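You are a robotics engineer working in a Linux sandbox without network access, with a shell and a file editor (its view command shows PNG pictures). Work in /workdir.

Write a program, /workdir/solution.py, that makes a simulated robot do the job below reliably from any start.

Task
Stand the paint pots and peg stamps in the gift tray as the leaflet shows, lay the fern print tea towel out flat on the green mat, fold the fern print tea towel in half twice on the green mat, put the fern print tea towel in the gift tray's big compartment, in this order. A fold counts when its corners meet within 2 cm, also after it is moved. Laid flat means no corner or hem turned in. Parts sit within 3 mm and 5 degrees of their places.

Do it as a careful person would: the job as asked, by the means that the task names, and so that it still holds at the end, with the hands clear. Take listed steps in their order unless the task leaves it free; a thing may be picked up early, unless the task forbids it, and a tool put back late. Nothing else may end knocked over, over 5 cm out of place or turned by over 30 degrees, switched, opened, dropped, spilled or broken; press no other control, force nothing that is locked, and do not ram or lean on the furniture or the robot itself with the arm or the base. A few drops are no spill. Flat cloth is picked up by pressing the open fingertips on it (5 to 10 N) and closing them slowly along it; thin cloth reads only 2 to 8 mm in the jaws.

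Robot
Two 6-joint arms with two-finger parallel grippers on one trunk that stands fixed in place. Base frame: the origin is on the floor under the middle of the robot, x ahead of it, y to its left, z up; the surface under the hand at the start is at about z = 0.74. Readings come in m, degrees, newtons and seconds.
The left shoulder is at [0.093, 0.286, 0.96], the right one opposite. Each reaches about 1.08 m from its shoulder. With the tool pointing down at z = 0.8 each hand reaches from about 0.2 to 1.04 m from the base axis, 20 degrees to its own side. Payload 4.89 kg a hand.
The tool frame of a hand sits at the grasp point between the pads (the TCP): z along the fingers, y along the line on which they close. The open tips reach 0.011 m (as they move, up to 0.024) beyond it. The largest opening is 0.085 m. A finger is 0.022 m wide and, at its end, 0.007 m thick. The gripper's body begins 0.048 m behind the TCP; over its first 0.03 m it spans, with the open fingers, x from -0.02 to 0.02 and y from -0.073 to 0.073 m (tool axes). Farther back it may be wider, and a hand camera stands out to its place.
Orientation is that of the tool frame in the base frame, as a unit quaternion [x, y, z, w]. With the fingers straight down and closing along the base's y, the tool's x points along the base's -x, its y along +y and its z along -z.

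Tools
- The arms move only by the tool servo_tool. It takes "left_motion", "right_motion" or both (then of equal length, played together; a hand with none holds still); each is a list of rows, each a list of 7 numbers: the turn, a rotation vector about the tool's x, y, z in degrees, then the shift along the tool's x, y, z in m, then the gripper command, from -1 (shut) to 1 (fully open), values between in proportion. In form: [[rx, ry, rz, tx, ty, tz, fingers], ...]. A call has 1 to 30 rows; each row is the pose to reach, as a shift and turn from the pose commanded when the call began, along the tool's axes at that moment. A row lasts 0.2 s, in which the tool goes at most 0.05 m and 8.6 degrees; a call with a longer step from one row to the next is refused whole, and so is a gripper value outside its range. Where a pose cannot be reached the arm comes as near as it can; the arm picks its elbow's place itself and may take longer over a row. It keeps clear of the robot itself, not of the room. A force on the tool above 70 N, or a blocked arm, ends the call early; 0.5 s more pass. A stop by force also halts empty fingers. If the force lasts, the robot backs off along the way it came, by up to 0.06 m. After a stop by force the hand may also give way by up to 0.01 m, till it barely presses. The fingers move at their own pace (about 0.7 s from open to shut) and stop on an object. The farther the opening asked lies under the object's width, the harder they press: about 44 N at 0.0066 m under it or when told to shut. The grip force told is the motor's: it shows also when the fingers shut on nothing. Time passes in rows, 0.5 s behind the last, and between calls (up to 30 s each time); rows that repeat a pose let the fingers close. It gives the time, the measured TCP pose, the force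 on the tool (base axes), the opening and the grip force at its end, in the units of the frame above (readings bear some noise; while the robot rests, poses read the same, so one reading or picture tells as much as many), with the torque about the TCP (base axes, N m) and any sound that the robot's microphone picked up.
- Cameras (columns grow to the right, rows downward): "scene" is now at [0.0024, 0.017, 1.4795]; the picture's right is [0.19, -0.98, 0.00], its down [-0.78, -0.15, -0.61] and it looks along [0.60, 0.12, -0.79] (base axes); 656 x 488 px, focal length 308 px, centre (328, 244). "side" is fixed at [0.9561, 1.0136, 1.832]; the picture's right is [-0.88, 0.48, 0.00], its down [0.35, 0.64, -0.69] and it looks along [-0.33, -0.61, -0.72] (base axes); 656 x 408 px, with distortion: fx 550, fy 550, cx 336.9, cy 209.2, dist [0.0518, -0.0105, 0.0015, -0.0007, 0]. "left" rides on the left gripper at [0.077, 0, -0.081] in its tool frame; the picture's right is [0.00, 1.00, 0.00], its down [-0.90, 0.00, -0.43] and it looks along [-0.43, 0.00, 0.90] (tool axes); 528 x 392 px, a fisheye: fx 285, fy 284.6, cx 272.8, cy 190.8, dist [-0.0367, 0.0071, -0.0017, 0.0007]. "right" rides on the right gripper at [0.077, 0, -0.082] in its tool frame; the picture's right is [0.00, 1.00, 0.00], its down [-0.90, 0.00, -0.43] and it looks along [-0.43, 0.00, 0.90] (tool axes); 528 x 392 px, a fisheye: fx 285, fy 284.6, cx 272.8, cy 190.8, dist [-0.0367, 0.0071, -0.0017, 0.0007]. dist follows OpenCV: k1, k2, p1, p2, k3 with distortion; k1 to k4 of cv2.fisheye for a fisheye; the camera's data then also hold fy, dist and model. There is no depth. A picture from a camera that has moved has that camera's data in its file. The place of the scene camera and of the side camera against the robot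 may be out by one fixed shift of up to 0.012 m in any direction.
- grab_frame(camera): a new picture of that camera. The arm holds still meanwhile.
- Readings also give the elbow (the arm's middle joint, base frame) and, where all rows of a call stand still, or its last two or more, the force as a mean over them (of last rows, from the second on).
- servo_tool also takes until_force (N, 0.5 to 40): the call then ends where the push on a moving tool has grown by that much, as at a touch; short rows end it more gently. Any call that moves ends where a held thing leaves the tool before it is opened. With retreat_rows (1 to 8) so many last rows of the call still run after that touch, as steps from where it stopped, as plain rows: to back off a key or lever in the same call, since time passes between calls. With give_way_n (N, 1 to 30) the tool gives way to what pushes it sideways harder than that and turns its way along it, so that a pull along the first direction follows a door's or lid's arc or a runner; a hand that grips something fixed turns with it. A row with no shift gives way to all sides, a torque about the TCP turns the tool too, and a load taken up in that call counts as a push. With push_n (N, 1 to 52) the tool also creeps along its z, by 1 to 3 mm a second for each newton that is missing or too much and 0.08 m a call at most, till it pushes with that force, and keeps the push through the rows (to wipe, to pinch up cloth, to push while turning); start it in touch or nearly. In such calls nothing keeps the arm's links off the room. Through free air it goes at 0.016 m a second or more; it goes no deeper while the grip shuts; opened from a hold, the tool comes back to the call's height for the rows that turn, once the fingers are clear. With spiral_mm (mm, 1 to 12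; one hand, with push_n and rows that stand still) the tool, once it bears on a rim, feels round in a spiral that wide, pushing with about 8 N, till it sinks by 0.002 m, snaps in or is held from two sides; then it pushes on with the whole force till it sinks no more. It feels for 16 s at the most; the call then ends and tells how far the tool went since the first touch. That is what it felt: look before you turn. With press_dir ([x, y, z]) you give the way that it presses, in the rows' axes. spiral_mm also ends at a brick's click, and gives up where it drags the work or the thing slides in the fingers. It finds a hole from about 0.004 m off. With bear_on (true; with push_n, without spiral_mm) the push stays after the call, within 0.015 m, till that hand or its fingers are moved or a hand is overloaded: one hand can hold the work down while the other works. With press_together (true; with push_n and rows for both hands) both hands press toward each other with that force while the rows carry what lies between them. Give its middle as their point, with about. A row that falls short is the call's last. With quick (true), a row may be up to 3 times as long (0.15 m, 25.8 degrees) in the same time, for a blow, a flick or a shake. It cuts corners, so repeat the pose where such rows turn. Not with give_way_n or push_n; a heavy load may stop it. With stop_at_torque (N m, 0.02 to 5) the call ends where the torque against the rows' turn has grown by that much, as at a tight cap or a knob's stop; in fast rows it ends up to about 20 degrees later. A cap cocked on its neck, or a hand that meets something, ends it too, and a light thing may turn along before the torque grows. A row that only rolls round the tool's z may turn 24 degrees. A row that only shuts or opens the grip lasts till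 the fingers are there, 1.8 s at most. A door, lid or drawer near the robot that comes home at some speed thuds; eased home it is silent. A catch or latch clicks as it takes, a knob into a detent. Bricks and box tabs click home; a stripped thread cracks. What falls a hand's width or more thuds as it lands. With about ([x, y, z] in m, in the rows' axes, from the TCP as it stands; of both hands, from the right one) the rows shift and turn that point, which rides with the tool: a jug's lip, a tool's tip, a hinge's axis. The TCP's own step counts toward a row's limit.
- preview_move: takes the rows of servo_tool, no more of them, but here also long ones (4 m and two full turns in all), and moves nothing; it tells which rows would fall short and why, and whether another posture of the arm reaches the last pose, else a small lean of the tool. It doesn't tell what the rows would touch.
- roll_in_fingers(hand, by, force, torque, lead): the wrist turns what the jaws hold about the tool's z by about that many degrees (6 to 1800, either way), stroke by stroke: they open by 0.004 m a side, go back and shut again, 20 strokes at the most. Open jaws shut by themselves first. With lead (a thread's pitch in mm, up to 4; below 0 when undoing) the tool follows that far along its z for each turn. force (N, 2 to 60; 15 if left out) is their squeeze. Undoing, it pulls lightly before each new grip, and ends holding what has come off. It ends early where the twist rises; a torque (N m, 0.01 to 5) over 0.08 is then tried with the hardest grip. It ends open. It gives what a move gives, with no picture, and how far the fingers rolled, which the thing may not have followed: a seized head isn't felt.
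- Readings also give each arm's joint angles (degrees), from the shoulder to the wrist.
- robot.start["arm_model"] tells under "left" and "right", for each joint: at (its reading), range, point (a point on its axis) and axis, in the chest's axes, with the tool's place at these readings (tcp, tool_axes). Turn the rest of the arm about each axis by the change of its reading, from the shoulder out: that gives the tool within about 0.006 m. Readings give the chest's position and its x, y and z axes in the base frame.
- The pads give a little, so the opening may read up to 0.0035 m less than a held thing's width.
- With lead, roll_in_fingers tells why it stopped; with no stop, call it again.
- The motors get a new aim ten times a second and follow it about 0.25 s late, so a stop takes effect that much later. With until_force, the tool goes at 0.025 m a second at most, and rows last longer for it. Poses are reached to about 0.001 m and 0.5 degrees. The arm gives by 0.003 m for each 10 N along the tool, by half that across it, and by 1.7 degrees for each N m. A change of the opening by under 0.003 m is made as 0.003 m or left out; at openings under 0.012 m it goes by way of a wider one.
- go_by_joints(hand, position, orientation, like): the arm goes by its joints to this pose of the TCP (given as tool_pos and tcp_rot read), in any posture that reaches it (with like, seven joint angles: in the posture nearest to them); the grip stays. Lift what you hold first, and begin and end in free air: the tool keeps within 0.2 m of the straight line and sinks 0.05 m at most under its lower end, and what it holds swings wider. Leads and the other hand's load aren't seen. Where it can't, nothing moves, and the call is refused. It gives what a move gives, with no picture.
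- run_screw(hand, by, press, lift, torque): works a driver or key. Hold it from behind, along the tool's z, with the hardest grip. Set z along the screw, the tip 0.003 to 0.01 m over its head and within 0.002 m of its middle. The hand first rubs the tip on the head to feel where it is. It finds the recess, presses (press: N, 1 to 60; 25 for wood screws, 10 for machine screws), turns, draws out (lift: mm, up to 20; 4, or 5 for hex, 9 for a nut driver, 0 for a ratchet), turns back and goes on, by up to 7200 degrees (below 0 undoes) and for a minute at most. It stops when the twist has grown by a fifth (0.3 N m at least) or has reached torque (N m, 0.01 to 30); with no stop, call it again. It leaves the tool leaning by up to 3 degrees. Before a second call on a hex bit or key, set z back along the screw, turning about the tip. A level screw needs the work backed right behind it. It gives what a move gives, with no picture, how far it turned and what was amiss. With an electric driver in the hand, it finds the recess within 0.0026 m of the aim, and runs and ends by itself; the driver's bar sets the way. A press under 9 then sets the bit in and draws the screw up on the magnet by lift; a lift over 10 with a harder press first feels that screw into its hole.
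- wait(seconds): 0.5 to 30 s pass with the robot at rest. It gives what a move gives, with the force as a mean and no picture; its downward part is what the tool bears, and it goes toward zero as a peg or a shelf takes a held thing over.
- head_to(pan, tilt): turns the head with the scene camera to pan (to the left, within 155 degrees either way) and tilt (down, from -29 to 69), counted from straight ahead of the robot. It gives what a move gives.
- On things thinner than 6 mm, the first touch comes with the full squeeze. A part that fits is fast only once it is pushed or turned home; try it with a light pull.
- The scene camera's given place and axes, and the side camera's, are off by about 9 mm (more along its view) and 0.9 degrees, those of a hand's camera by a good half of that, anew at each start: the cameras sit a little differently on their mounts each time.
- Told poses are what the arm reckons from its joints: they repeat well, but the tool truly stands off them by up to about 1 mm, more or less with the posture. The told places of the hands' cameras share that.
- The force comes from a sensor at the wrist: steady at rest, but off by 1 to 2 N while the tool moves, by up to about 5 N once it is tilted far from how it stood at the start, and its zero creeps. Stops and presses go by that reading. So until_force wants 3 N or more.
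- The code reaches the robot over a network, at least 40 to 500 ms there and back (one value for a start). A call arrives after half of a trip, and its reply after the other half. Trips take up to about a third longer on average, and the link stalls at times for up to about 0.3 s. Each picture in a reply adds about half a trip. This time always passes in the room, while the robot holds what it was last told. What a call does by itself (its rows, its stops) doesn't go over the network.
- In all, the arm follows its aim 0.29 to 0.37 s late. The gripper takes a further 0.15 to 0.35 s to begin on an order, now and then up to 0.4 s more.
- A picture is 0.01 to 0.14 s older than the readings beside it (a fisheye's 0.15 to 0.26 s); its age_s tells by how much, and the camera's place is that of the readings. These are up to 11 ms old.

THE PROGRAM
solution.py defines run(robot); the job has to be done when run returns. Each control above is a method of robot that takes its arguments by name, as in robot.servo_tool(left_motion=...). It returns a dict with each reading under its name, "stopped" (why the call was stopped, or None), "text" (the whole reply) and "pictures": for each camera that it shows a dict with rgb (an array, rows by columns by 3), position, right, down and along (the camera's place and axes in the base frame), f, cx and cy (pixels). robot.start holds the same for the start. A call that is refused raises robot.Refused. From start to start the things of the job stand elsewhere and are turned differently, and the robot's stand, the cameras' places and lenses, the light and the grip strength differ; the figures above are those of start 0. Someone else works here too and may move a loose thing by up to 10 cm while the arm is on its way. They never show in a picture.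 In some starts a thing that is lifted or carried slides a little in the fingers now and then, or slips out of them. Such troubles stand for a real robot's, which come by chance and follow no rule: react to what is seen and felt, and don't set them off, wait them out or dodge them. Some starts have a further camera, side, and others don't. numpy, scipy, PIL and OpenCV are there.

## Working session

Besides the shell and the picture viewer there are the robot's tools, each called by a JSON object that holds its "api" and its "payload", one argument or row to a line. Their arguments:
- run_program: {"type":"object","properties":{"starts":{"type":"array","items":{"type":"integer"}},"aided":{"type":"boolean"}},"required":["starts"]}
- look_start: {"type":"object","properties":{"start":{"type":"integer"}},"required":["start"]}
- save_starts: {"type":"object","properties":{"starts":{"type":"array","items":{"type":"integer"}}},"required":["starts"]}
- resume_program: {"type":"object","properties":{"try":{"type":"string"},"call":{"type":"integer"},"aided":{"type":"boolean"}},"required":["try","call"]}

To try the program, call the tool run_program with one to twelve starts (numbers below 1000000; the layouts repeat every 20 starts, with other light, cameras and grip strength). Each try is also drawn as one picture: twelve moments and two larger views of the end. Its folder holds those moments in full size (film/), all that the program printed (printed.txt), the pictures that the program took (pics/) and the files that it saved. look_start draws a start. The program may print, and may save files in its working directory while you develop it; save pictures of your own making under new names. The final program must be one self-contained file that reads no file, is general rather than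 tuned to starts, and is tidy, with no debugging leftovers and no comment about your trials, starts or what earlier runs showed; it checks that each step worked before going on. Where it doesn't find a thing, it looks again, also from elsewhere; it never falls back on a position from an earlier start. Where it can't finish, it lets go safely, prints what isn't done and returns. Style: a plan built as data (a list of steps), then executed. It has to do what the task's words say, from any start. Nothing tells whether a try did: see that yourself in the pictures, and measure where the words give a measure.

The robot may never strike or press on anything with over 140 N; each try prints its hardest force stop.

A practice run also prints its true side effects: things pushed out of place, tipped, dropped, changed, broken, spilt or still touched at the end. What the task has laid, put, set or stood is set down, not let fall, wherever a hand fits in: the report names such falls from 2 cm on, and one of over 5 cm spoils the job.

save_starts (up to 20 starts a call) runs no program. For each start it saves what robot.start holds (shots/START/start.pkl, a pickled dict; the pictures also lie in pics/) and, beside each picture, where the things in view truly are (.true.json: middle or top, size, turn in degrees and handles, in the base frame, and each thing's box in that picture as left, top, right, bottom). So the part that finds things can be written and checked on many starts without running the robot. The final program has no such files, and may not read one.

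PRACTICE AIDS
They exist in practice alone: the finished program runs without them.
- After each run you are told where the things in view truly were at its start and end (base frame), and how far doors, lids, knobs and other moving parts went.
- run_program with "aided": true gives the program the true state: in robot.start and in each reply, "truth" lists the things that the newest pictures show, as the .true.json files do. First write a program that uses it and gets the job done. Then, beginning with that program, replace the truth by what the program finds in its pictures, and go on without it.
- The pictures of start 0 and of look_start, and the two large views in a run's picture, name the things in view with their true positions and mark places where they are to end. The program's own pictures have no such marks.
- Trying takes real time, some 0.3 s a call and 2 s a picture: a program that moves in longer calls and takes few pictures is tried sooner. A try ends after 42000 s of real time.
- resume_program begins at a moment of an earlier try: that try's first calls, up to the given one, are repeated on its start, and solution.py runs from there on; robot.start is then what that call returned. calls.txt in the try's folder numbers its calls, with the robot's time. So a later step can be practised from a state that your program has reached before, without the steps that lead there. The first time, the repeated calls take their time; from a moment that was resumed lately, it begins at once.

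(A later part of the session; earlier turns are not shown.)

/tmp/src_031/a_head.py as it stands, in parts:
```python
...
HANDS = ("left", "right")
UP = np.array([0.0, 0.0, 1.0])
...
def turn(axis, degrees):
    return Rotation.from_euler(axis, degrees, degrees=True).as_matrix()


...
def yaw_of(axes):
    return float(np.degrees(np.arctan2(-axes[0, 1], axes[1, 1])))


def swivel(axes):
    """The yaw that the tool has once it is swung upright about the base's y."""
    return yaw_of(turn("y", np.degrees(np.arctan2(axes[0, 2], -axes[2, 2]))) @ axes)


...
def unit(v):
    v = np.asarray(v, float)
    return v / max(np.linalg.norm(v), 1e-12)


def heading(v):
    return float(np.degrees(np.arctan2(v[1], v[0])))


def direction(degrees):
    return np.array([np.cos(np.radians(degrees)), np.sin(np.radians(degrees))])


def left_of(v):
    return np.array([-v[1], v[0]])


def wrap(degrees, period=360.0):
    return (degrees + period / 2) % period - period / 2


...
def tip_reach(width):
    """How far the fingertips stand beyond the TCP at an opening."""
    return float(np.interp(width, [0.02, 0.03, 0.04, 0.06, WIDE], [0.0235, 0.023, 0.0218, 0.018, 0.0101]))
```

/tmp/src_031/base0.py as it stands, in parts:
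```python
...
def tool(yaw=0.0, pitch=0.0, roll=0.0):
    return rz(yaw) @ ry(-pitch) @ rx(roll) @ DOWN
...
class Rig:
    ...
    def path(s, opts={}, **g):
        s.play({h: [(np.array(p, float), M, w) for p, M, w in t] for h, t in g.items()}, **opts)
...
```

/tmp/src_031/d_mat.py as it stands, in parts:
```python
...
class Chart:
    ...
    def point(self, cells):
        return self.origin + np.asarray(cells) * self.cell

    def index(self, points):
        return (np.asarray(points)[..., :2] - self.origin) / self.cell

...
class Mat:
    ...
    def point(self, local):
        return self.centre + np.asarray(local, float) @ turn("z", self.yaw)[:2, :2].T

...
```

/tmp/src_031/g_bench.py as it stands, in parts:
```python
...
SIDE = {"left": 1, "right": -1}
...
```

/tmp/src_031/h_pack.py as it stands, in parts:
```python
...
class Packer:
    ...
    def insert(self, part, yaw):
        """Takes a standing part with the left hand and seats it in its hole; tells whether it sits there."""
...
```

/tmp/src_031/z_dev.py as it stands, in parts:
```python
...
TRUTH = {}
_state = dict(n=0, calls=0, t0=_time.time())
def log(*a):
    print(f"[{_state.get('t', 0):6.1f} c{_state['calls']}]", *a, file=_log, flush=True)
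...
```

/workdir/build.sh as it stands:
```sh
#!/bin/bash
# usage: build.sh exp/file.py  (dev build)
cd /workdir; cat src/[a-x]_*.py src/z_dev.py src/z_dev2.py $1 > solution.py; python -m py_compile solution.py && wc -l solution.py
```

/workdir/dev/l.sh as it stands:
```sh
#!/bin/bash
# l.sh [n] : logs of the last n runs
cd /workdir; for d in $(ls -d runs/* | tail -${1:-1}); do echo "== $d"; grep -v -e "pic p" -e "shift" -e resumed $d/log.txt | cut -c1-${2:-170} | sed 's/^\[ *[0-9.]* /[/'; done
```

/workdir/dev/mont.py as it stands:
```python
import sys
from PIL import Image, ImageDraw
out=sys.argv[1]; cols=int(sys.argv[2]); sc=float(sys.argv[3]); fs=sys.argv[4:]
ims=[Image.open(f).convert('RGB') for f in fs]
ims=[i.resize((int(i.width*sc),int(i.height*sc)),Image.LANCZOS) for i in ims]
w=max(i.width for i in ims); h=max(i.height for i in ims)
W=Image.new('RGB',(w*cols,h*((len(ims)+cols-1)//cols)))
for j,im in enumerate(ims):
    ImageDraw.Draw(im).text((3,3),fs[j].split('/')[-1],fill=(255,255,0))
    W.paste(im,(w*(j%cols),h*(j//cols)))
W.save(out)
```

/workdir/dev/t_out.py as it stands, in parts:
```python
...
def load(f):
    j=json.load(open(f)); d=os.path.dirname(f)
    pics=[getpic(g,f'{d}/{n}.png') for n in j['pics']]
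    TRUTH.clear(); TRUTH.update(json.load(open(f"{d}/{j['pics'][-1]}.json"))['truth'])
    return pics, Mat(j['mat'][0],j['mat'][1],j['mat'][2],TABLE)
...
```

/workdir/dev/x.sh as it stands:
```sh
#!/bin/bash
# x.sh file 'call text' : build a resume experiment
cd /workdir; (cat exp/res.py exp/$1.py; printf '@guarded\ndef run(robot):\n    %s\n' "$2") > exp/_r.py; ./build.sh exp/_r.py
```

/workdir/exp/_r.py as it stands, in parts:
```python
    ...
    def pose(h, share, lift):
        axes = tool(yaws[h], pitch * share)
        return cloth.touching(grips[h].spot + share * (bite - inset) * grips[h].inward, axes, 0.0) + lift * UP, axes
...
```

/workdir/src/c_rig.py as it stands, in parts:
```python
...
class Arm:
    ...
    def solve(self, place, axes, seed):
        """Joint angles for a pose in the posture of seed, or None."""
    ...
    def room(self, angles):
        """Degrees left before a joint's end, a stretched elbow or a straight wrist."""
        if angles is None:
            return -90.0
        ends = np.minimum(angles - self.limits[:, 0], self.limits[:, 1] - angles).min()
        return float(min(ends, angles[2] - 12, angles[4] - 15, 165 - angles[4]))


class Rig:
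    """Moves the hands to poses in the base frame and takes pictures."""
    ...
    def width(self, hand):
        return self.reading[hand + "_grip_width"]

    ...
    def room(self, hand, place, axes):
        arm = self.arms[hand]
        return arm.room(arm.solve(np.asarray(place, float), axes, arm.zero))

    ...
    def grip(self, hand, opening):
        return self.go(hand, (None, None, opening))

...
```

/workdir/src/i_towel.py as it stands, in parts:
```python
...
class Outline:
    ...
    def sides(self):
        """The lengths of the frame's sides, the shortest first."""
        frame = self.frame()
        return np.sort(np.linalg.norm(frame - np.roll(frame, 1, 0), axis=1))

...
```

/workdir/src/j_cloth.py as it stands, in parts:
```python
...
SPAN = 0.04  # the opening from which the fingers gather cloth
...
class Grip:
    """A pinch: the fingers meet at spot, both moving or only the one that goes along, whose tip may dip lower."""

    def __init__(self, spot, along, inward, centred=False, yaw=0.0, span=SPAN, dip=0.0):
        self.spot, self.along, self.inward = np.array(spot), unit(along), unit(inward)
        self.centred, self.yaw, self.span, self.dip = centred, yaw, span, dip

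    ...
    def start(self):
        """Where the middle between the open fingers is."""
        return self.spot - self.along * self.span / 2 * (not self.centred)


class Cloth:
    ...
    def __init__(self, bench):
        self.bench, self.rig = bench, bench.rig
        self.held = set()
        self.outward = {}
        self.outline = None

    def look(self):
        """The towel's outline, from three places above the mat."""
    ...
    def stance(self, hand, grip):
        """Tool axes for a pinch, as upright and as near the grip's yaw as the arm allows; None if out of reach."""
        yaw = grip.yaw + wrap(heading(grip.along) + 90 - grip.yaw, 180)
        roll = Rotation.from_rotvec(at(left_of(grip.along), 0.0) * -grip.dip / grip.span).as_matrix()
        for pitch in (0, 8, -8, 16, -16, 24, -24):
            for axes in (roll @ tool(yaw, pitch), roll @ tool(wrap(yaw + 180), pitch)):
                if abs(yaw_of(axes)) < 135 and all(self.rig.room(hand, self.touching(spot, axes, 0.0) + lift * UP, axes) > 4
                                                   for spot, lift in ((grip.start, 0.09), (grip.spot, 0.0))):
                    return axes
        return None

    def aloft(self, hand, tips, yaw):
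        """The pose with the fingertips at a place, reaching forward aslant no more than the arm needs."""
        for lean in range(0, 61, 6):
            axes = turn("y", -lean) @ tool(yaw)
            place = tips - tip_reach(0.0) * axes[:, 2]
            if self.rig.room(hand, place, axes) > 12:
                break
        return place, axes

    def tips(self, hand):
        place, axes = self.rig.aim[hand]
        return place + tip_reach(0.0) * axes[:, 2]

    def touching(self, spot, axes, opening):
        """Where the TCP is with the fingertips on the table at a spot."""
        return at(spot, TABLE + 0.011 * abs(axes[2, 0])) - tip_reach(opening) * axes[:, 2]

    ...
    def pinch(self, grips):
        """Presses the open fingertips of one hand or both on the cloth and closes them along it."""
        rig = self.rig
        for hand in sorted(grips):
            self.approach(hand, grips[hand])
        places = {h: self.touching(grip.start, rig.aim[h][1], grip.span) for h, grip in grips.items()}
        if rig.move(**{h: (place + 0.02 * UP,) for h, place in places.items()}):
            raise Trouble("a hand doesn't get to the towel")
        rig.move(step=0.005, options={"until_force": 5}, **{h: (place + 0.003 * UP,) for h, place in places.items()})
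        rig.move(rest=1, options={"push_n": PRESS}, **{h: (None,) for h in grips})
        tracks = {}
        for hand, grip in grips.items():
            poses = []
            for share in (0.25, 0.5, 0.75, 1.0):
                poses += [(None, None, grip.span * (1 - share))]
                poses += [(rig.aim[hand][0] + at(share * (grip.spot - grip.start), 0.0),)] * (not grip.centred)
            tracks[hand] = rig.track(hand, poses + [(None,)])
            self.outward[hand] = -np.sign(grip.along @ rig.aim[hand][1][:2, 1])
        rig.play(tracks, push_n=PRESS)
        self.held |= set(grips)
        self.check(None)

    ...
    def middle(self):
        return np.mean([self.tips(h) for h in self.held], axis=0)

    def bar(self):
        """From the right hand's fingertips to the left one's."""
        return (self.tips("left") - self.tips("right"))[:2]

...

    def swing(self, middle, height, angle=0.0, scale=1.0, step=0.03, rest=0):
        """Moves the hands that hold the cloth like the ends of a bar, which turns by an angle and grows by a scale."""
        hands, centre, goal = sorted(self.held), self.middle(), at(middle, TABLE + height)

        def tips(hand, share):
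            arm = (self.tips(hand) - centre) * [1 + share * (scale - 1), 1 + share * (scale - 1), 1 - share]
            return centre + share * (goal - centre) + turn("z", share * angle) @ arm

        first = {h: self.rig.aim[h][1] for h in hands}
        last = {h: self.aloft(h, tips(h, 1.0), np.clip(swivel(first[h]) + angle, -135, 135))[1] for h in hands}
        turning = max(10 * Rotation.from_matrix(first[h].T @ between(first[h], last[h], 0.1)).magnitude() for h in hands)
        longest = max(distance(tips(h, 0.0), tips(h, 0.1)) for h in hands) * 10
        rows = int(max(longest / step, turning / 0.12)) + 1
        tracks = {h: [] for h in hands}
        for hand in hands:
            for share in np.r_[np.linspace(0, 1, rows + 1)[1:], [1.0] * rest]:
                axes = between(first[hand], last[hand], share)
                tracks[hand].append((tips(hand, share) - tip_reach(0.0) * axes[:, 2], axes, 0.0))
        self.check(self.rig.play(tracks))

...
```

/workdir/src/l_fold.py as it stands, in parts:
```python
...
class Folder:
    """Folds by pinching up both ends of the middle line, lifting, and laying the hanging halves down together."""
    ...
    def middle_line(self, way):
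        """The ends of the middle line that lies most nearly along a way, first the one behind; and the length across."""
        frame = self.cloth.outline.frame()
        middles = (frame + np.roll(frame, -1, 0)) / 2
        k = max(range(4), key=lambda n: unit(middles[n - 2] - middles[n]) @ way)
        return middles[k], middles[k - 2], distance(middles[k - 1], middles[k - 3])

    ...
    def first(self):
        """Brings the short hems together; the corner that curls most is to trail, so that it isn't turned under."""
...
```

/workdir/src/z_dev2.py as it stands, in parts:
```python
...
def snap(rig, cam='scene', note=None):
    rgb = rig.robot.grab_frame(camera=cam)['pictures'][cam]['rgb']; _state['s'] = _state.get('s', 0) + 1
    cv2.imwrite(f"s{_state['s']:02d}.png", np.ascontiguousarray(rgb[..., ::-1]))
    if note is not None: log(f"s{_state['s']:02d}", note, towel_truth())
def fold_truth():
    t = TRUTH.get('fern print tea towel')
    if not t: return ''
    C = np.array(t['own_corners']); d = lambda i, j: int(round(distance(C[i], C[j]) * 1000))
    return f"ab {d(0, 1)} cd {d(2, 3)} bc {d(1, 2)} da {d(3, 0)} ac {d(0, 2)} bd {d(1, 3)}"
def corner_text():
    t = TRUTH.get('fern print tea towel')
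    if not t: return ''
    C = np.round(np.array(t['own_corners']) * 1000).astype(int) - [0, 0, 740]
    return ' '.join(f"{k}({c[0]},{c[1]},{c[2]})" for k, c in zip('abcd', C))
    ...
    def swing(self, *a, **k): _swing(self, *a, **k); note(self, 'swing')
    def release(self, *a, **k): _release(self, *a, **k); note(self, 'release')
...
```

View /workdir/dev/m.png

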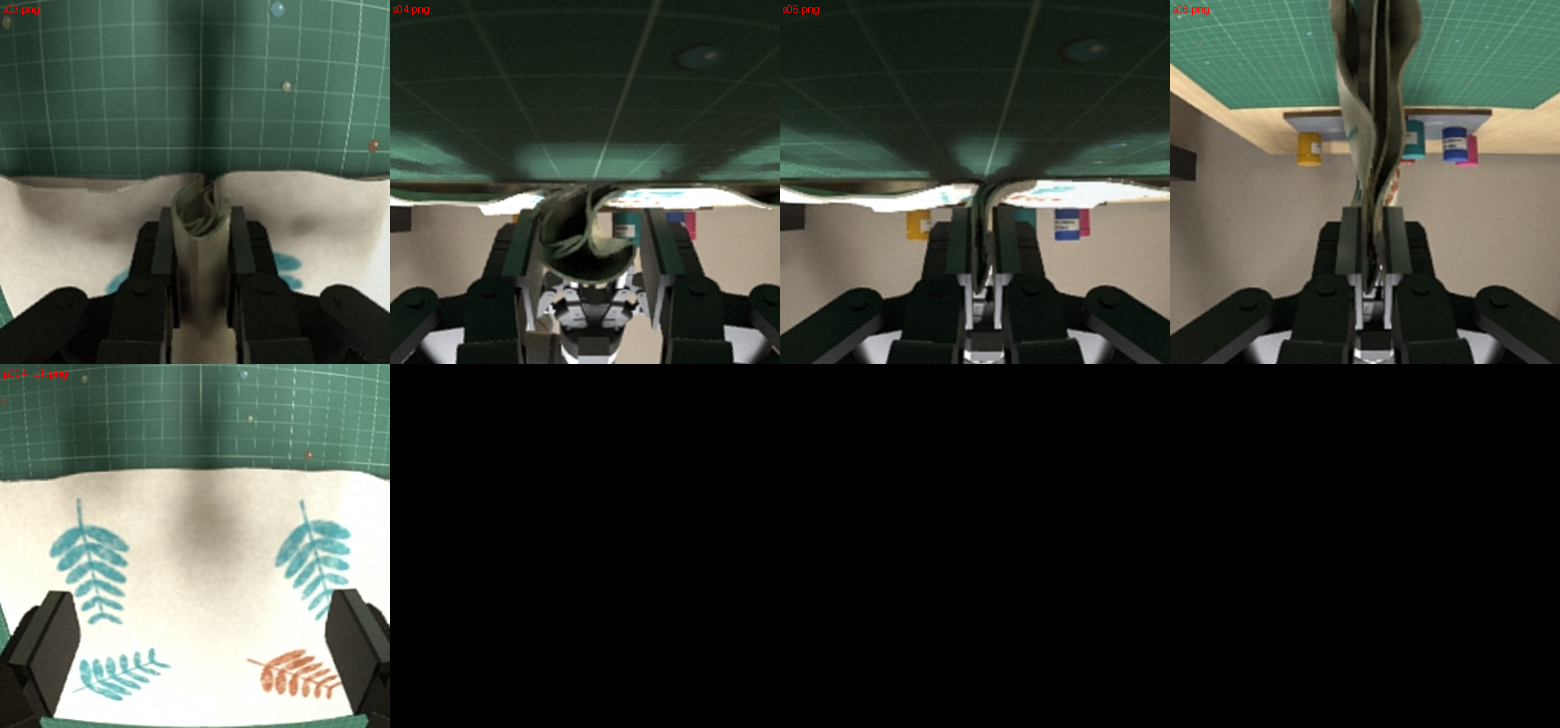

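```bash
cd /workdir; for s in 0 7 10 13 8; do echo "-- $s"; grep -E "flat\?|mat " runs/032_start$s/log.txt | cut -c1-130 | tail -2; grep -E "^\[.*o[0-9]+ area 0.9" runs/032_start$s/log.txt | tail -1 | cut -c1-200; done; python -c "
import json; print({k:v['name'] for k,v in json.load(open('exp/res.json')).items()})"
```

```text
-- 0
[ 235.8 c112]    flat? False [282.9 294.5 433.5 435.3] [4.8 1.5 5.7 9.9]
[ 295.6 c141]    flat? True [287.  292.1 432.6 433. ] [2.6 4.1 6.1 2.5]
[ 295.6 c141] o06 area 0.98 [0.3, 0.6, 0.6, 0.7] [293. 439.] T [[410, -147, 741], [413, 285, 741], [698, 285, 742], [695, -149, 742]] open 0.98 top 0.752 sides [432, 285, 434, 285]
-- 7
[  15.3 c12] mat [675.   69.9] 0.14256503468369755 [189.9 260.1]
[ 281.4 c138]    flat? True [289.9 295.6 432.9 435.4] [14.2  1.9  7.7  6.2]
[ 281.4 c138] o06 area 0.99 [0.2, 0.4, 1.0, 3.0] [439. 301.] T [[575, 309, 741], [535, -113, 751], [811, -159, 741], [856, 259, 741]] open 0.97 top 0.751 sides [424, 280, 420, 285]
-- 10
[ 409.8 c183]    flat? False [279.9 297.2 423.9 435.9] [4.7 5.  6.1 6. ]
[ 473.5 c212]    flat? True [288.2 299.7 429.9 434.4] [4.7 0.4 3.6 5.6]
[ 473.5 c212] o09 area 0.99 [0.2, 0.5, 0.9, 2.4] [300. 438.] T [[487, -151, 746], [468, 282, 741], [759, 297, 741], [768, -134, 741]] open 0.97 top 0.753 sides [433, 291, 431, 282]
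-- 13
[ 254.1 c141]    flat? False [286.1 295.3 428.7 437.4] [0.8 6.4 5.  4. ]
[ 309.5 c170]    flat? True [294.2 296.4 434.4 438.4] [3.7 3.  3.3 6.6]
[ 254.1 c141] o06 area 0.98 [0.4, 0.5, 0.7, 1.4] [440. 296.] T [[415, -241, 745], [418, 191, 741], [705, 182, 741], [691, -252, 742]] open 0.97 top 0.755 sides [432, 287, 434, 276]
-- 8
[ 210.8 c112]    flat? False [287.7 288.8 425.  441.1] [5.4 8.5 7.6 8.9]
[ 265.8 c141]    flat? True [294.5 295.5 431.3 437.6] [5.1 5.8 7.9 3.8]
[ 210.8 c112] o05 area 0.97 [0.2, 0.3, 1.9, 3.2] [442. 294.] T [[628, -235, 741], [672, 198, 741], [944, 162, 742], [918, -246, 741]] open 0.96 top 0.753 sides [435, 274, 409, 290]
{'114.4': '021_start7:56', '243.6': '021_start8:111', '139.2': '021_start4:75', '188.9': '021_start17:93', '166.3': '021_start0:73', '493.3': '026_start7:253', '443.4': '026_start7:225', '552.4': '029_start7:293', '348.4': '032_start0:169', '528.6': '032_start10:241', '358.3': '032_start13:199', '334.1': '032_start7:167', '229.2': '032_start6:112'}
```

```bash
cd /workdir; python dev/mkres.py 032_start0:141 032_start7:138 032_start10:212 032_start13:170 032_start8:141 >/dev/null; cat > exp/r13.py <<'EOF'
def legs(rig, what, hands, cam=None):
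    snap(rig, cam or hands[0]); C = np.array(TRUTH['fern print tea towel']['own_corners']); txt = ''
    for h in hands:
        p, a = rig.pose(h); tip = p + tip_reach(rig.width(h)) * a[:, 2]; d = (C - tip) @ a * 1000
        near = np.argsort(np.abs(d[:, 0]))[:4 // len(hands)]; near.sort()
        txt += f" {h[0]} w{rig.width(h) * 1000:.1f} " + ' '.join(f"{'abcd'[k]}{np.hypot(d[k, 1], d[k, 2]):.0f}/{d[k, 0]:.0f}" for k in near)
    log(f"s{_state['s']:02d}", what, txt)
def comb(cloth, depth, end, angle, aside=0.0):
    mat = cloth.bench.mat; edge = -mat.half[0] - 0.03
    cloth.swing(mat.point([edge - 0.06, aside]), depth + 0.04, angle)
    cloth.swing(mat.point([edge - 0.06, aside]), 0.025, rest=2); legs(cloth.rig, 'beyond', sorted(cloth.held))
    cloth.swing(mat.point([edge + depth, aside]), 0.018, step=0.015)
    cloth.swing(mat.point([end, aside]), 0.009, step=0.015); legs(cloth.rig, 'tail', sorted(cloth.held))
    cloth.release(*cloth.held, opening=0.026)
def fold_a(bench, cloth, span=0.085, inset=0.016):
    rig, mat = bench.rig, bench.mat; f = Folder(cloth); cloth.look()
    right, left, across = f.middle_line(direction(mat.yaw + 90)); along = unit(left - right)
    grips = {hand: Grip(end - SIDE[hand] * inset * along, left_of(along), -SIDE[hand] * along, True, -90.0 * SIDE[hand], span) for hand, end in (("left", left), ("right", right))}
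    cloth.pinch(grips); legs(rig, 'shut', HANDS)
    depth = (across - span) / 2
    cloth.swing(cloth.middle(), depth + 0.04, rest=2); legs(rig, 'hung', HANDS, 'right')
    comb(cloth, depth, -0.045, wrap(mat.yaw + 90 - heading(cloth.bar())))
    o = cloth.look(); log(fold_truth(), o.sides() * 1000, corner_text())
def fold_b(bench, cloth, span=0.085, fresh=True):
    rig, mat = bench.rig, bench.mat; f = Folder(cloth)
    if fresh: cloth.look()
    near, far, across = f.middle_line(direction(mat.yaw)); along = unit(far - near)
    cloth.pinch({'left': Grip((near + far) / 2, left_of(along), along, True, 0.0, span)}); legs(rig, 'shut', ['left'])
    depth = (across - span) / 2
    cloth.swing(cloth.middle(), depth + 0.04, rest=2); legs(rig, 'hung', ['left'], 'scene')
    comb(cloth, depth, 0.025, wrap(mat.yaw - 90 - heading(along)), 0.08)
    o = cloth.look(); log(fold_truth(), o.sides() * 1000, corner_text()); print(fold_truth())
EOF
dev/x.sh r13 'name, bench, rig, cloth = resumed(robot); fold_a(bench, cloth); fold_b(bench, cloth, fresh=False)'
```

```text
2005 solution.py
```

{"api": "resume_program", "payload": {
  "try": "032_start0",
  "call": 141,
  "aided": true
}}

```text
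start 0: the program ran to its end; ended at 333 s after 20 calls; force stops 0; side effects: gift towel is still touched; picture: runs/042_start0/film.png
truly, at the start (base frame, m): gift tray middle [0.612, 0.49, 0.754], turned -98.0 degrees; teal fabric paint pot middle [0.612, -0.24, 0.771], turned -87.0 degrees; yellow fabric paint pot middle [0.47, -0.307, 0.771], turned 51.0 degrees; pink fabric paint pot middle [0.711, -0.329, 0.771], turned -5.0 degrees; blue fabric paint pot middle [0.679, -0.273, 0.771], turned -115.0 degrees; green peg stamp middle [0.555, -0.323, 0.771], turned 93.0 degrees; red peg stamp middle [0.611, -0.309, 0.771], turned 152.0 degrees; black peg stamp middle [0.55, -0.244, 0.771], turned 173.0 degrees; fern print tea towel middle [0.574, -0.001, 0.761], its own corners [[0.685, 0.059, 0.75], [0.612, -0.033, 0.741], [0.479, -0.048, 0.741], [0.48, 0.116, 0.744]], 24% lying open; green mat top [0.575, 0.07, 0.74], turned -90.0 degrees; gift tray's big compartment top [0.552, 0.498, 0.745], turned -98.0 degrees; small parts board middle [0.584, -0.282, 0.744], turned -87.0 degrees; gift set leaflet middle [0.902, 0.068, 0.873], turned -89.0 degrees
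truly, at the end (base frame, m): gift tray middle [0.612, 0.49, 0.754], turned -98.0 degrees; teal fabric paint pot middle [0.612, -0.24, 0.771], turned -87.0 degrees; yellow fabric paint pot middle [0.47, -0.307, 0.771], turned 51.0 degrees; pink fabric paint pot middle [0.711, -0.329, 0.771], turned -5.0 degrees; blue fabric paint pot middle [0.679, -0.273, 0.771], turned -115.0 degrees; green peg stamp middle [0.555, -0.323, 0.771], turned 93.0 degrees; red peg stamp middle [0.611, -0.309, 0.771], turned 152.0 degrees; black peg stamp middle [0.55, -0.244, 0.771], turned 173.0 degrees; fern print tea towel middle [0.296, 0.074, 0.808], its own corners [[0.296, -0.142, 0.739], [0.292, 0.288, 0.754], [0.294, 0.293, 0.754], [0.301, -0.141, 0.738]], 10% lying open; green mat top [0.575, 0.07, 0.74], turned -90.0 degrees; gift tray's big compartment top [0.552, 0.498, 0.745], turned -98.0 degrees; small parts board middle [0.584, -0.282, 0.744], turned -87.0 degrees
CRASH <run_path>.Trouble: a hand didn't get there with the towel
t 332.4 real 1086
```

```bash
cd /workdir; dev/l.sh 1 | grep -v -e "o0. area" -e "pinch "; d=$(ls -d runs/* | tail -1); python dev/mont.py dev/m.png 4 0.75 $d/s0[1-8].png $d/o0[23].png $(ls $d/p*_left.png | tail -2)
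```

```text
== runs/042_start0
[c16] s01 shut  l w3.6 b100/20 c102/20 r w2.9 a103/15 d100/20
[c18] s02 hung  l w3.6 b101/17 c103/20 r w2.9 a105/15 d106/14
[c20]    CHECK a hand didn't get there with the towel {'right': (0.0029, [296.0, -128.0, 867.0]), 'left': (0.0036, [290.0, 269.0, 878.0])} fell short
[c20] Traceback (most recent call last):
  File "solution.py", line 1932, in run
    try: f(robot)
         ~^^^^^^^
  File "solution.py", line 2005, in run
                                              ~~~~~~^^^^^^^^^^^^^^
  File "solution.py", line 1992, in fold_a
    comb(cloth, depth, -0.045, wrap(mat.yaw + 90 - heading(cloth.bar())))
    ~~~~^^^^^^^^^^^^^^^^^^^^^^^^^^^^^^^^^^^^^^^^^^^^^^^^^^^^^^^^^^^^^^^^^
  File "solution.py", line 1981, in comb
    cloth.swing(mat.point([edge - 0.06, aside]), 0.025, rest=2); legs(cloth.rig, 'beyond', sorted(cloth.held))
    ~~~~~~~~~~~^^^^^^^^^^^^^^^^^^^^^^^^^^^^^^^^^^^^^^^^^^^^^^^^
  File "solution.py", line 1527, in swing
    self.check(self.rig.play(tracks))
    ~~~~~~~~~~^^^^^^^^^^^^^^^^^^^^^^^
  File "solution.py", line 1926, in _spy_check
    try: _check(self, stopped)
         ~~~~~~^^^^^^^^^^^^^^^
  File "solution.py", line 1458, in check
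    raise Trouble("a hand didn't get there with the towel")
<run_path>.Trouble: a hand didn't get there with the towel
Traceback (most recent call last):
  File "/workdir/dev/mont.py", line 4, in <module>
    ims=[Image.open(f).convert('RGB') for f in fs]
         ~~~~~~~~~~^^^
FileNotFoundError: [Errno 2] No such file or directory: 'runs/042_start0/o0[23].png'
```

View /workdir/dev/m.png

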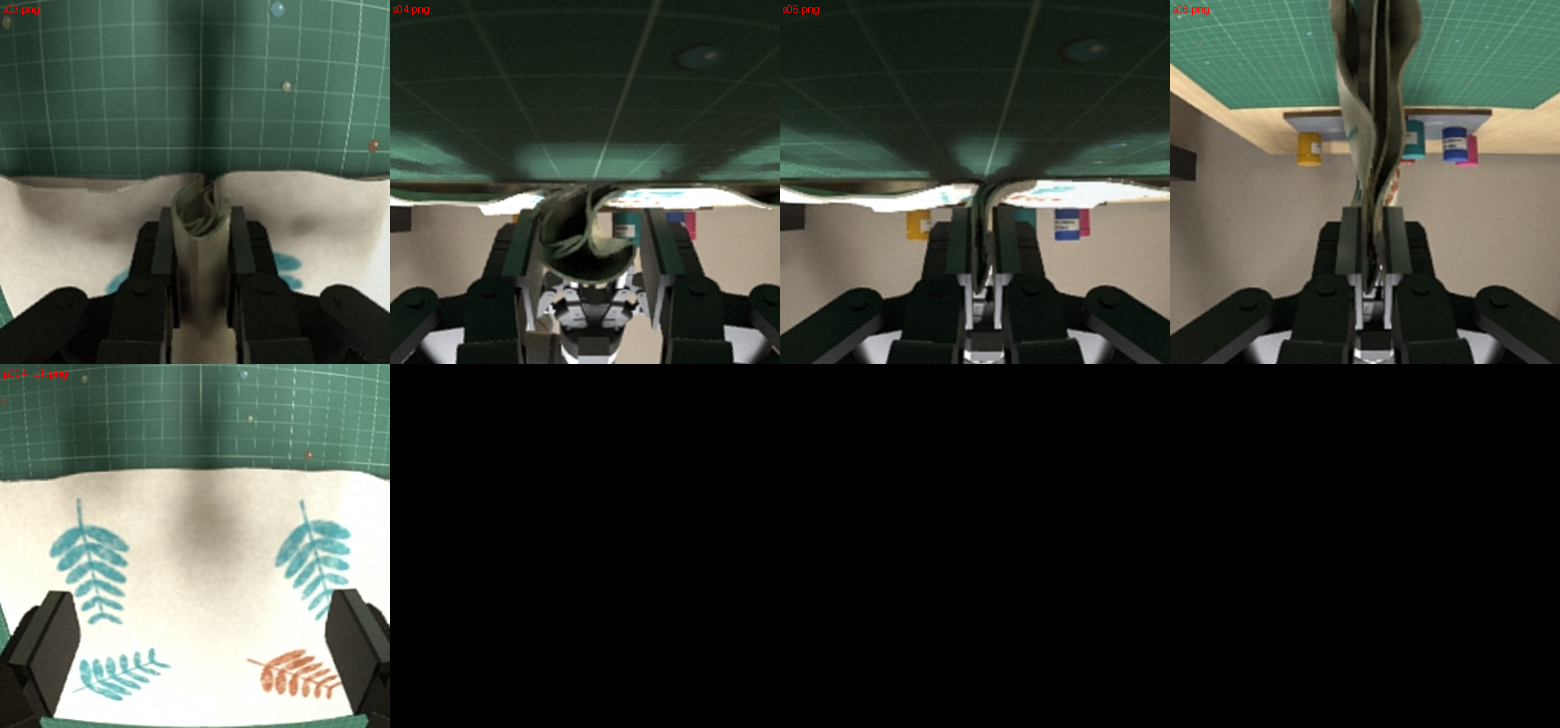

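```bash
cd /workdir; cat dev/lib.py | head -20; tail -3 runs/042_start0/calls.txt | cut -c1-400; cat > dev/t_x.py <<'EOF'
import sys,pickle; sys.path.insert(0,'/workdir/dev')
from lib import *
st=pickle.load(open('/workdir/shots/0/start.pkl','rb'))
class R: start=st
rig=Rig(R); arm=rig.arms['left']; print(arm.limits.T)
for y in (0.12,0.2,0.27):
  for x in (0.295,0.32):
    for z in (0.79,0.9):
      print(x,y,z,[(round(rig.room('left',[x,y,z],turn('y',-l)@tool(-90)))) for l in (-20,-10,0,10,20)], arm.solve(np.array([x,y,z]),tool(-90),arm.zero).round())
EOF
python dev/t_x.py
```

```text
import sys, json, glob, pickle, time
sys.path.insert(0,'/workdir/dev')
from PIL import Image
def load_src(names, g):
    for n in names: exec(compile(open(f'/workdir/src/{n}.py').read(), n, 'exec'), g)
import numpy as np
def raw(f):
    c=json.load(open(f.replace('.png','.json'))); c['rgb']=np.array(Image.open(f).convert('RGB')); return c
def getpic(g,f,mount=None,bal=None):
    d=raw(f); p=g['Picture'](d,mount if mount is not None else (np.array(d['mount']) if 'mount' in d else None),bal if bal is not None else (np.array(d['balance']) if 'balance' in d else None))
    if 'tcp' in d: p.hide_gripper(np.array(d['tcp']),np.array(d['tcp_axes']),d['width'])
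    return p
159 328.1 s grab_frame
160 330.9 s servo_tool
161 332.4 s servo_toolTraceback (most recent call last):
  File "/workdir/dev/t_x.py", line 5, in <module>
    rig=Rig(R); arm=rig.arms['left']; print(arm.limits.T)
        ^^^
NameError: name 'Rig' is not defined
```

```bash
cd /workdir; sed -i 's/^from lib import \*/from lib import *; load_src(["a_head","b_camera","c_rig"],globals())/' dev/t_x.py; python dev/t_x.py
```

```text
[[-170.  -95.    2.  -66. -170. -175.]
 [ 170.  112.  164.  273.  170.  175.]]
0.295 0.12 0.79 [32, 27, 22, 18, 14] [ 31.  10. 142. 152.  90. -59.]
0.295 0.12 0.9 [39, 34, 29, 24, 20] [ 31.  -7. 135. 128.  90. -59.]
0.32 0.12 0.79 [35, 29, 24, 20, 16] [ 29.  12. 140. 151.  90. -61.]
0.32 0.12 0.9 [42, 36, 31, 26, 22] [ 29.  -5. 133. 128.  90. -61.]
0.295 0.2 0.79 [24, 18, 13, 8, 3] [ 19.   3. 151. 154.  90. -71.]
0.295 0.2 0.9 [32, 27, 22, 16, 11] [ 19. -18. 142. 125.  90. -71.]
0.32 0.2 0.79 [27, 21, 16, 10, 6] [ 17.   5. 148. 154.  90. -73.]
0.32 0.2 0.9 [35, 29, 24, 18, 13] [ 17. -14. 140. 126.  90. -73.]
0.295 0.27 0.79 [19, 13, 6, 0, -6] [  4.  -4. 158. 154.  90. -86.]
0.295 0.27 0.9 [28, 22, 17, 11, 5] [  4. -27. 147. 120.  90. -86.]
0.32 0.27 0.79 [23, 16, 10, 3, -3] [  3.  -0. 154. 154.  90. -87.]
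0.32 0.27 0.9 [31, 25, 19, 13, 7] [  3. -22. 145. 123.  90. -87.]
```

```bash
cd /workdir; python - <<'EOF'
s=open('src/j_cloth.py').read()
old=s[s.index("    def aloft(self"):s.index("    def tips(self")]
new='''    def aloft(self, hand, tips, yaw):
        """The pose with the fingertips at a place, reaching forward or back aslant no more than the arm needs."""
        choices = []
        for lean in sorted(range(-30, 61, 6), key=abs):
            axes = turn("y", -lean) @ tool(yaw)
            place = tips - tip_reach(0.0) * axes[:, 2]
            choices.append((self.rig.room(hand, place, axes), place, axes))
            if choices[-1][0] > 12:
                break
        return max(choices, key=lambda choice: choice[0])[1:]

'''
open('src/j_cloth.py','w').write(s.replace(old,new))
EOF
dev/x.sh r13 'name, bench, rig, cloth = resumed(robot); fold_a(bench, cloth); fold_b(bench, cloth, fresh=False)'
```

```text
2007 solution.py
```

{"api": "resume_program", "payload": {
  "try": "032_start0",
  "call": 141,
  "aided": true
}}

```text
start 0: the program ran to its end; ended at 401 s after 59 calls; force stops 0; side effects: none; picture: runs/043_start0/film.png
truly, at the start (base frame, m): gift tray middle [0.612, 0.49, 0.754], turned -98.0 degrees; teal fabric paint pot middle [0.612, -0.24, 0.771], turned -87.0 degrees; yellow fabric paint pot middle [0.47, -0.307, 0.771], turned 51.0 degrees; pink fabric paint pot middle [0.711, -0.329, 0.771], turned -5.0 degrees; blue fabric paint pot middle [0.679, -0.273, 0.771], turned -115.0 degrees; green peg stamp middle [0.555, -0.323, 0.771], turned 93.0 degrees; red peg stamp middle [0.611, -0.309, 0.771], turned 152.0 degrees; black peg stamp middle [0.55, -0.244, 0.771], turned 173.0 degrees; fern print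 tea towel middle [0.574, -0.001, 0.761], its own corners [[0.685, 0.059, 0.75], [0.612, -0.033, 0.741], [0.479, -0.048, 0.741], [0.48, 0.116, 0.744]], 24% lying open; green mat top [0.575, 0.07, 0.74], turned -90.0 degrees; gift tray's big compartment top [0.552, 0.498, 0.745], turned -98.0 degrees; small parts board middle [0.584, -0.282, 0.744], turned -87.0 degrees; gift set leaflet middle [0.902, 0.068, 0.873], turned -89.0 degrees
truly, at the end (base frame, m): gift tray middle [0.612, 0.49, 0.754], turned -98.0 degrees; teal fabric paint pot middle [0.612, -0.24, 0.771], turned -87.0 degrees; yellow fabric paint pot middle [0.47, -0.307, 0.771], turned 51.0 degrees; pink fabric paint pot middle [0.711, -0.329, 0.771], turned -5.0 degrees; blue fabric paint pot middle [0.679, -0.273, 0.771], turned -115.0 degrees; green peg stamp middle [0.555, -0.323, 0.771], turned 93.0 degrees; red peg stamp middle [0.611, -0.309, 0.771], turned 152.0 degrees; black peg stamp middle [0.55, -0.244, 0.771], turned 173.0 degrees; fern print tea towel middle [0.523, 0.15, 0.744], its own corners [[0.416, 0.228, 0.742], [0.419, 0.193, 0.741], [0.412, 0.197, 0.743], [0.414, 0.225, 0.741]], 28% lying open; green mat top [0.575, 0.07, 0.74], turned -90.0 degrees; gift tray's big compartment top [0.552, 0.498, 0.745], turned -98.0 degrees; small parts board middle [0.584, -0.282, 0.744], turned -87.0 degrees; gift set leaflet middle [0.902, 0.068, 0.873], turned -89.0 degrees
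ab 35 cd 28 bc 8 da 4 ac 31 bd 32
t 400.1 real 359
```

```bash
cd /workdir; dev/l.sh 1 | grep -v -e "o0. area" -e "pinch "; d=$(ls -d runs/* | tail -1); rm dev/m.png; python dev/mont.py dev/m.png 4 0.7 $d/s0[1-8].png $(ls $d/p*_left.png | tail -6 | head -2)  $(ls $d/p*_left.png | tail -2)
```

```text
== runs/043_start0
[c16] s01 shut  l w4.0 b102/18 c102/20 r w2.9 a104/19 d100/19
[c18] s02 hung  l w4.0 b104/16 c103/20 r w2.9 a104/19 d105/14
[c21] s03 beyond  l w4.0 b104/15 c104/19 r w2.9 a104/17 d105/14
[c24] s04 tail  l w4.0 b103/15 c101/20 r w2.9 a104/19 d102/18
[c34] ab 433 cd 438 bc 5 da 2 ac 438 bd 433 [135.7 152.  432.3 438. ] a(428,-148,3) b(427,285,2) c(429,290,1) d(429,-148,1)
[c42] s05 shut  l w3.6 a180/77 b176/50 c185/46 d180/76
[c44] s06 hung  l w3.6 a184/71 b183/34 c194/39 d187/73
[c47] s07 beyond  l w3.6 a185/72 b183/35 c194/39 d188/73
[c50] s08 tail  l w3.6 a183/79 b181/44 c188/48 d186/76
[c59] ab 35 cd 28 bc 8 da 4 ac 31 bd 32 [151.8 171.5 205.4 231.9] a(416,228,2) b(419,193,1) c(412,197,3) d(414,225,1)
```

View /workdir/dev/m.png

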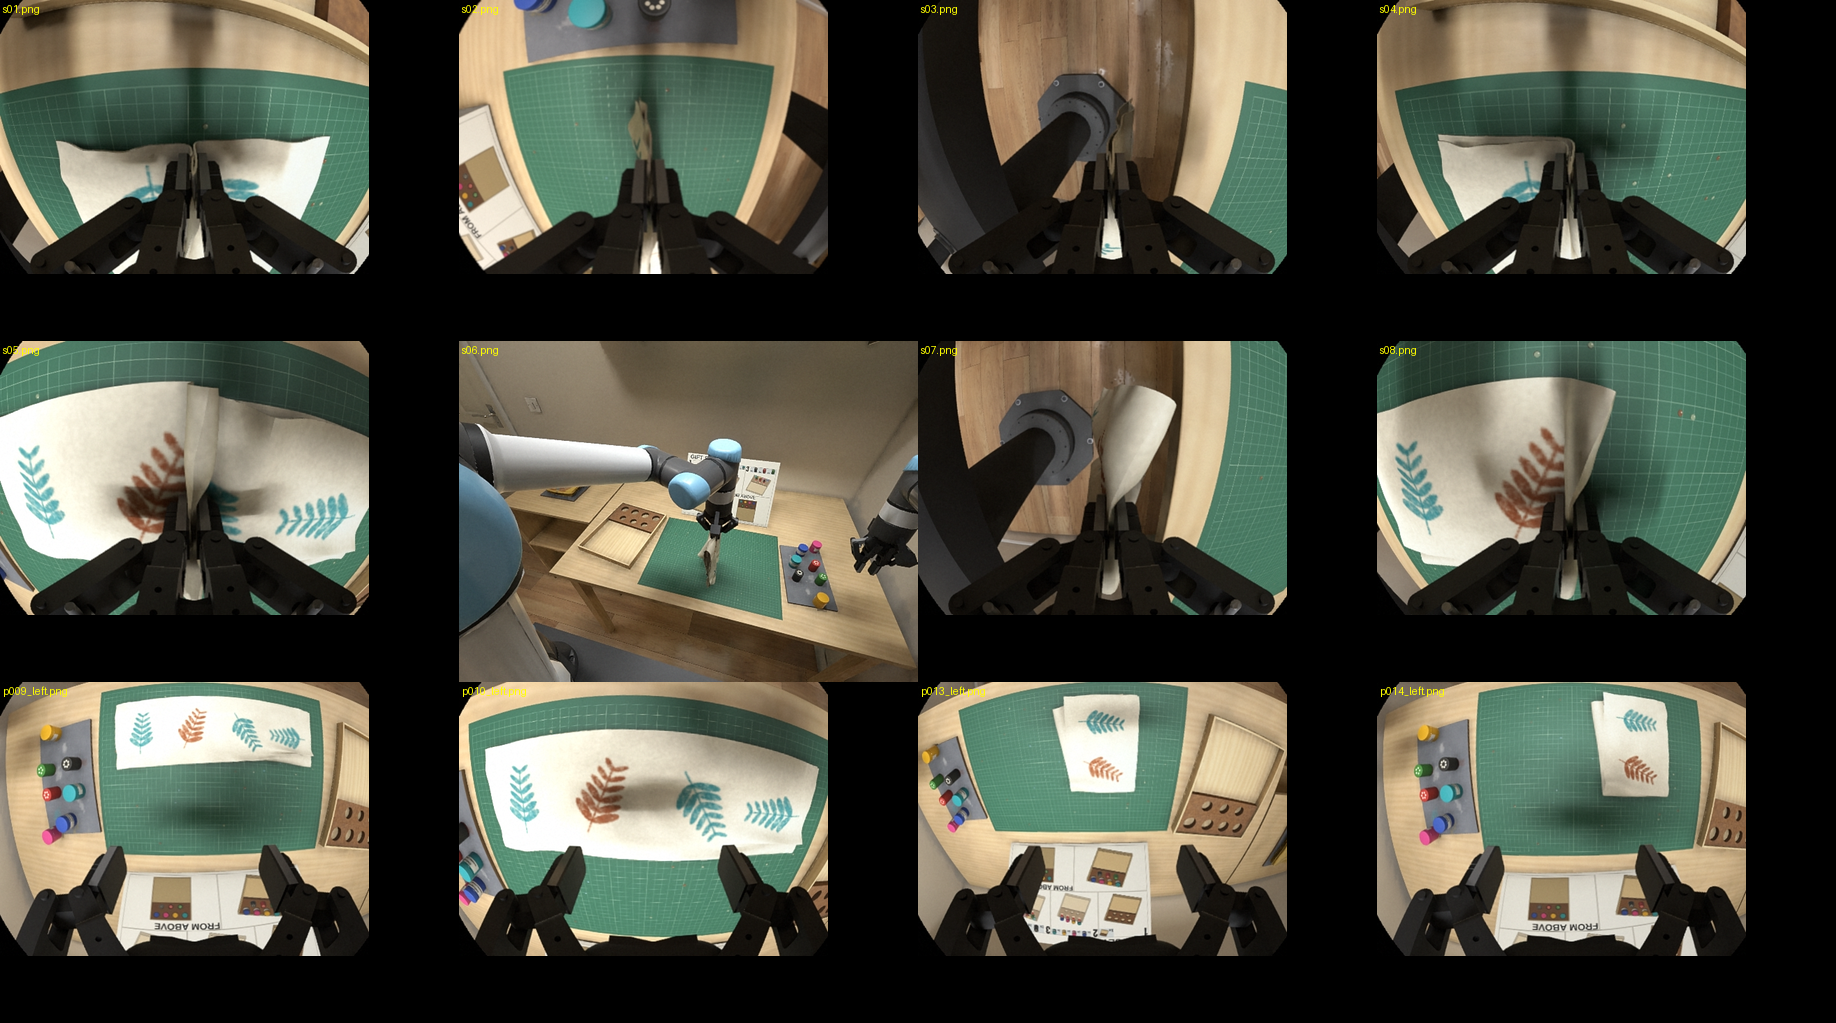

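```bash
cd /workdir; cp -r src /tmp/src_043; python - <<'EOF'
s=open('src/j_cloth.py').read()
s=s.replace('''yaw=0.0, span=SPAN, dip=0.0):''','''yaw=0.0, span=SPAN, dip=0.0, pitch=0.0):''')
s=s.replace('''self.centred, self.yaw, self.span, self.dip = centred, yaw, span, dip''','''self.centred, self.yaw, self.span, self.dip, self.pitch = centred, yaw, span, dip, pitch''')
s=s.replace('''        self.outward = {}
''','''        self.outward = {}
        self.pitch = 0.0
''')
s=s.replace('''        for pitch in (0, 8, -8, 16, -16, 24, -24):
            for axes in (roll @ tool(yaw, pitch), roll @ tool(wrap(yaw + 180), pitch)):
                if abs(yaw_of(axes)) < 135 and all(self.rig.room(hand, self.touching(spot, axes, 0.0) + lift * UP, axes) > 4
                                                   for spot, lift in ((grip.start, 0.09), (grip.spot, 0.0))):
                    return axes
''','''        for pitch in grip.pitch + np.array([0, 8, -8, 16, -16, 24, -24]):
            for axes in (roll @ tool(yaw, pitch), roll @ tool(wrap(yaw + 180), pitch)):
                rooms = (self.rig.room(hand, self.touching(spot, axes, 0.0) + lift * UP, axes)
                         for spot, lift in ((grip.start, 0.09), (grip.spot, 0.0)))
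                if abs(yaw_of(axes)) < max(135, abs(grip.yaw) + 10) and all(room > 4 for room in rooms):
                    return axes
''')
s=s.replace('''    def aloft(self, hand, tips, yaw):
        """The pose with the fingertips at a place, reaching forward or back aslant no more than the arm needs."""
        choices = []
        for lean in sorted(range(-30, 61, 6), key=abs):
            axes = turn("y", -lean) @ tool(yaw)
''','''    def aloft(self, hand, tips, yaw, lean=0.0):
        """The pose with the fingertips at a place, pointing ahead by that lean, or as nearly so as the arm allows."""
        choices = []
        for slant in sorted(range(-36, 61, 6), key=lambda angle: abs(angle - lean)):
            axes = turn("y", -slant) @ tool(yaw, self.pitch)
''')
s=s.replace('''            self.outward[hand] = -np.sign(grip.along @ rig.aim[hand][1][:2, 1])
''','''            self.outward[hand] = -np.sign(grip.along @ rig.aim[hand][1][:2, 1])
            self.pitch = grip.pitch
''')
s=s.replace("scale=1.0, step=0.03, rest=0):","scale=1.0, lean=0.0, step=0.03, rest=0):")
s=s.replace('''        last = {h: self.aloft(h, tips(h, 1.0), np.clip(swivel(first[h]) + angle, -135, 135))[1] for h in hands}
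''','''        limit = {h: max(135, abs(swivel(first[h]))) for h in hands}
        last = {h: self.aloft(h, tips(h, 1.0), np.clip(swivel(first[h]) + angle, -limit[h], limit[h]), lean)[1] for h in hands}
''')
open('src/j_cloth.py','w').write(s)
EOF
cat > exp/r13.py <<'EOF'
def legs(rig, what, hands, cam=None):
    snap(rig, cam or hands[0]); C = np.array(TRUTH['fern print tea towel']['own_corners']); txt = ''
    tips = {h: rig.pose(h)[0] + tip_reach(rig.width(h)) * rig.pose(h)[1][:, 2] for h in hands}
    bar = unit(tips['left'] - tips['right']); d = (C - (tips['left'] + tips['right']) / 2) * 1000; out = d @ bar; leg = np.linalg.norm(d - np.outer(out, bar), axis=1)
    log(f"s{_state['s']:02d}", what, [round(rig.width(h) * 1000, 1) for h in hands], ' '.join(f"{'abcd'[k]}{leg[k]:.0f}/{out[k]:.0f}" for k in range(4)))
def comb(cloth, depth, end, angle, after=0.0, aside=0.0):
    mat = cloth.bench.mat; edge = -mat.half[0] - 0.03
    cloth.swing(cloth.middle(), depth + 0.04, rest=2); legs(cloth.rig, 'hung', HANDS, 'scene')
    if abs(angle) > 20: cloth.swing(cloth.middle(), depth + 0.04, angle); angle = 0.0
    cloth.swing(mat.point([edge - 0.05, aside]), depth + 0.04, angle)
    cloth.swing(mat.point([edge - 0.05, aside]), 0.025, rest=2); legs(cloth.rig, 'beyond', HANDS)
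    cloth.swing(mat.point([edge + depth, aside]), 0.018, step=0.015)
    cloth.swing(mat.point([end, aside]), 0.013, after, lean=-30, step=0.015); legs(cloth.rig, 'tail', HANDS)
    cloth.release(*cloth.held, opening=0.026)
def fold_a(bench, cloth, span=0.085, inset=0.016):
    rig, mat = bench.rig, bench.mat; f = Folder(cloth); cloth.look()
    right, left, across = f.middle_line(direction(mat.yaw + 90)); along = unit(left - right)
    grips = {hand: Grip(end - SIDE[hand] * inset * along, left_of(along), -SIDE[hand] * along, True, -90.0 * SIDE[hand], span) for hand, end in (("left", left), ("right", right))}
    cloth.pinch(grips); legs(rig, 'shut', HANDS)
    comb(cloth, (across - span) / 2, -0.025, wrap(mat.yaw + 90 - heading(cloth.bar())), 12)
    o = cloth.look(); log(fold_truth(), o.sides() * 1000, corner_text())
def fold_b(bench, cloth, span=0.085, fresh=True, inset=0.02, pitch=12):
    rig, mat = bench.rig, bench.mat; f = Folder(cloth)
    if fresh: cloth.look()
    right, left, across = f.middle_line(direction(mat.yaw)); along = unit(left - right)
    grips = {hand: Grip(end - SIDE[hand] * inset * along, left_of(along), -SIDE[hand] * along, True, heading(-SIDE[hand] * along), span, pitch=pitch) for hand, end in (("left", left), ("right", right))}
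    cloth.pinch(grips); legs(rig, 'shut', HANDS)
    comb(cloth, (across - span) / 2, 0.02, wrap(mat.yaw + 90 - heading(cloth.bar())), 0, -mat.centre[1])
    o = cloth.look(); log(fold_truth(), o.sides() * 1000, corner_text()); print(fold_truth())
EOF
dev/x.sh r13 'name, bench, rig, cloth = resumed(robot); fold_a(bench, cloth); fold_b(bench, cloth, fresh=False)'
```

```text
2008 solution.py
```

{"api": "resume_program", "payload": {
  "try": "032_start0",
  "call": 141,
  "aided": true
}}

```text
start 0: the program ran to its end; ended at 411 s after 63 calls; force stops 0; side effects: none; picture: runs/044_start0/film.png
truly, at the start (base frame, m): gift tray middle [0.612, 0.49, 0.754], turned -98.0 degrees; teal fabric paint pot middle [0.612, -0.24, 0.771], turned -87.0 degrees; yellow fabric paint pot middle [0.47, -0.307, 0.771], turned 51.0 degrees; pink fabric paint pot middle [0.711, -0.329, 0.771], turned -5.0 degrees; blue fabric paint pot middle [0.679, -0.273, 0.771], turned -115.0 degrees; green peg stamp middle [0.555, -0.323, 0.771], turned 93.0 degrees; red peg stamp middle [0.611, -0.309, 0.771], turned 152.0 degrees; black peg stamp middle [0.55, -0.244, 0.771], turned 173.0 degrees; fern print tea towel middle [0.574, -0.001, 0.761], its own corners [[0.685, 0.059, 0.75], [0.612, -0.033, 0.741], [0.479, -0.048, 0.741], [0.48, 0.116, 0.744]], 24% lying open; green mat top [0.575, 0.07, 0.74], turned -90.0 degrees; gift tray's big compartment top [0.552, 0.498, 0.745], turned -98.0 degrees; small parts board middle [0.584, -0.282, 0.744], turned -87.0 degrees; gift set leaflet middle [0.902, 0.068, 0.873], turned -89.0 degrees
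truly, at the end (base frame, m): gift tray middle [0.612, 0.49, 0.754], turned -98.0 degrees; teal fabric paint pot middle [0.612, -0.24, 0.771], turned -87.0 degrees; yellow fabric paint pot middle [0.47, -0.307, 0.771], turned 51.0 degrees; pink fabric paint pot middle [0.711, -0.329, 0.771], turned -5.0 degrees; blue fabric paint pot middle [0.679, -0.273, 0.771], turned -115.0 degrees; green peg stamp middle [0.555, -0.323, 0.771], turned 93.0 degrees; red peg stamp middle [0.611, -0.309, 0.771], turned 152.0 degrees; black peg stamp middle [0.55, -0.244, 0.771], turned 173.0 degrees; fern print tea towel middle [0.524, -0.002, 0.745], its own corners [[0.436, -0.091, 0.744], [0.418, -0.05, 0.744], [0.408, -0.045, 0.741], [0.433, -0.089, 0.744]], 28% lying open; green mat top [0.575, 0.07, 0.74], turned -90.0 degrees; gift tray's big compartment top [0.552, 0.498, 0.745], turned -98.0 degrees; small parts board middle [0.584, -0.282, 0.744], turned -87.0 degrees; gift set leaflet middle [0.902, 0.068, 0.873], turned -89.0 degrees
ab 45 cd 51 bc 12 da 4 ac 54 bd 42
t 410.8 real 413
```

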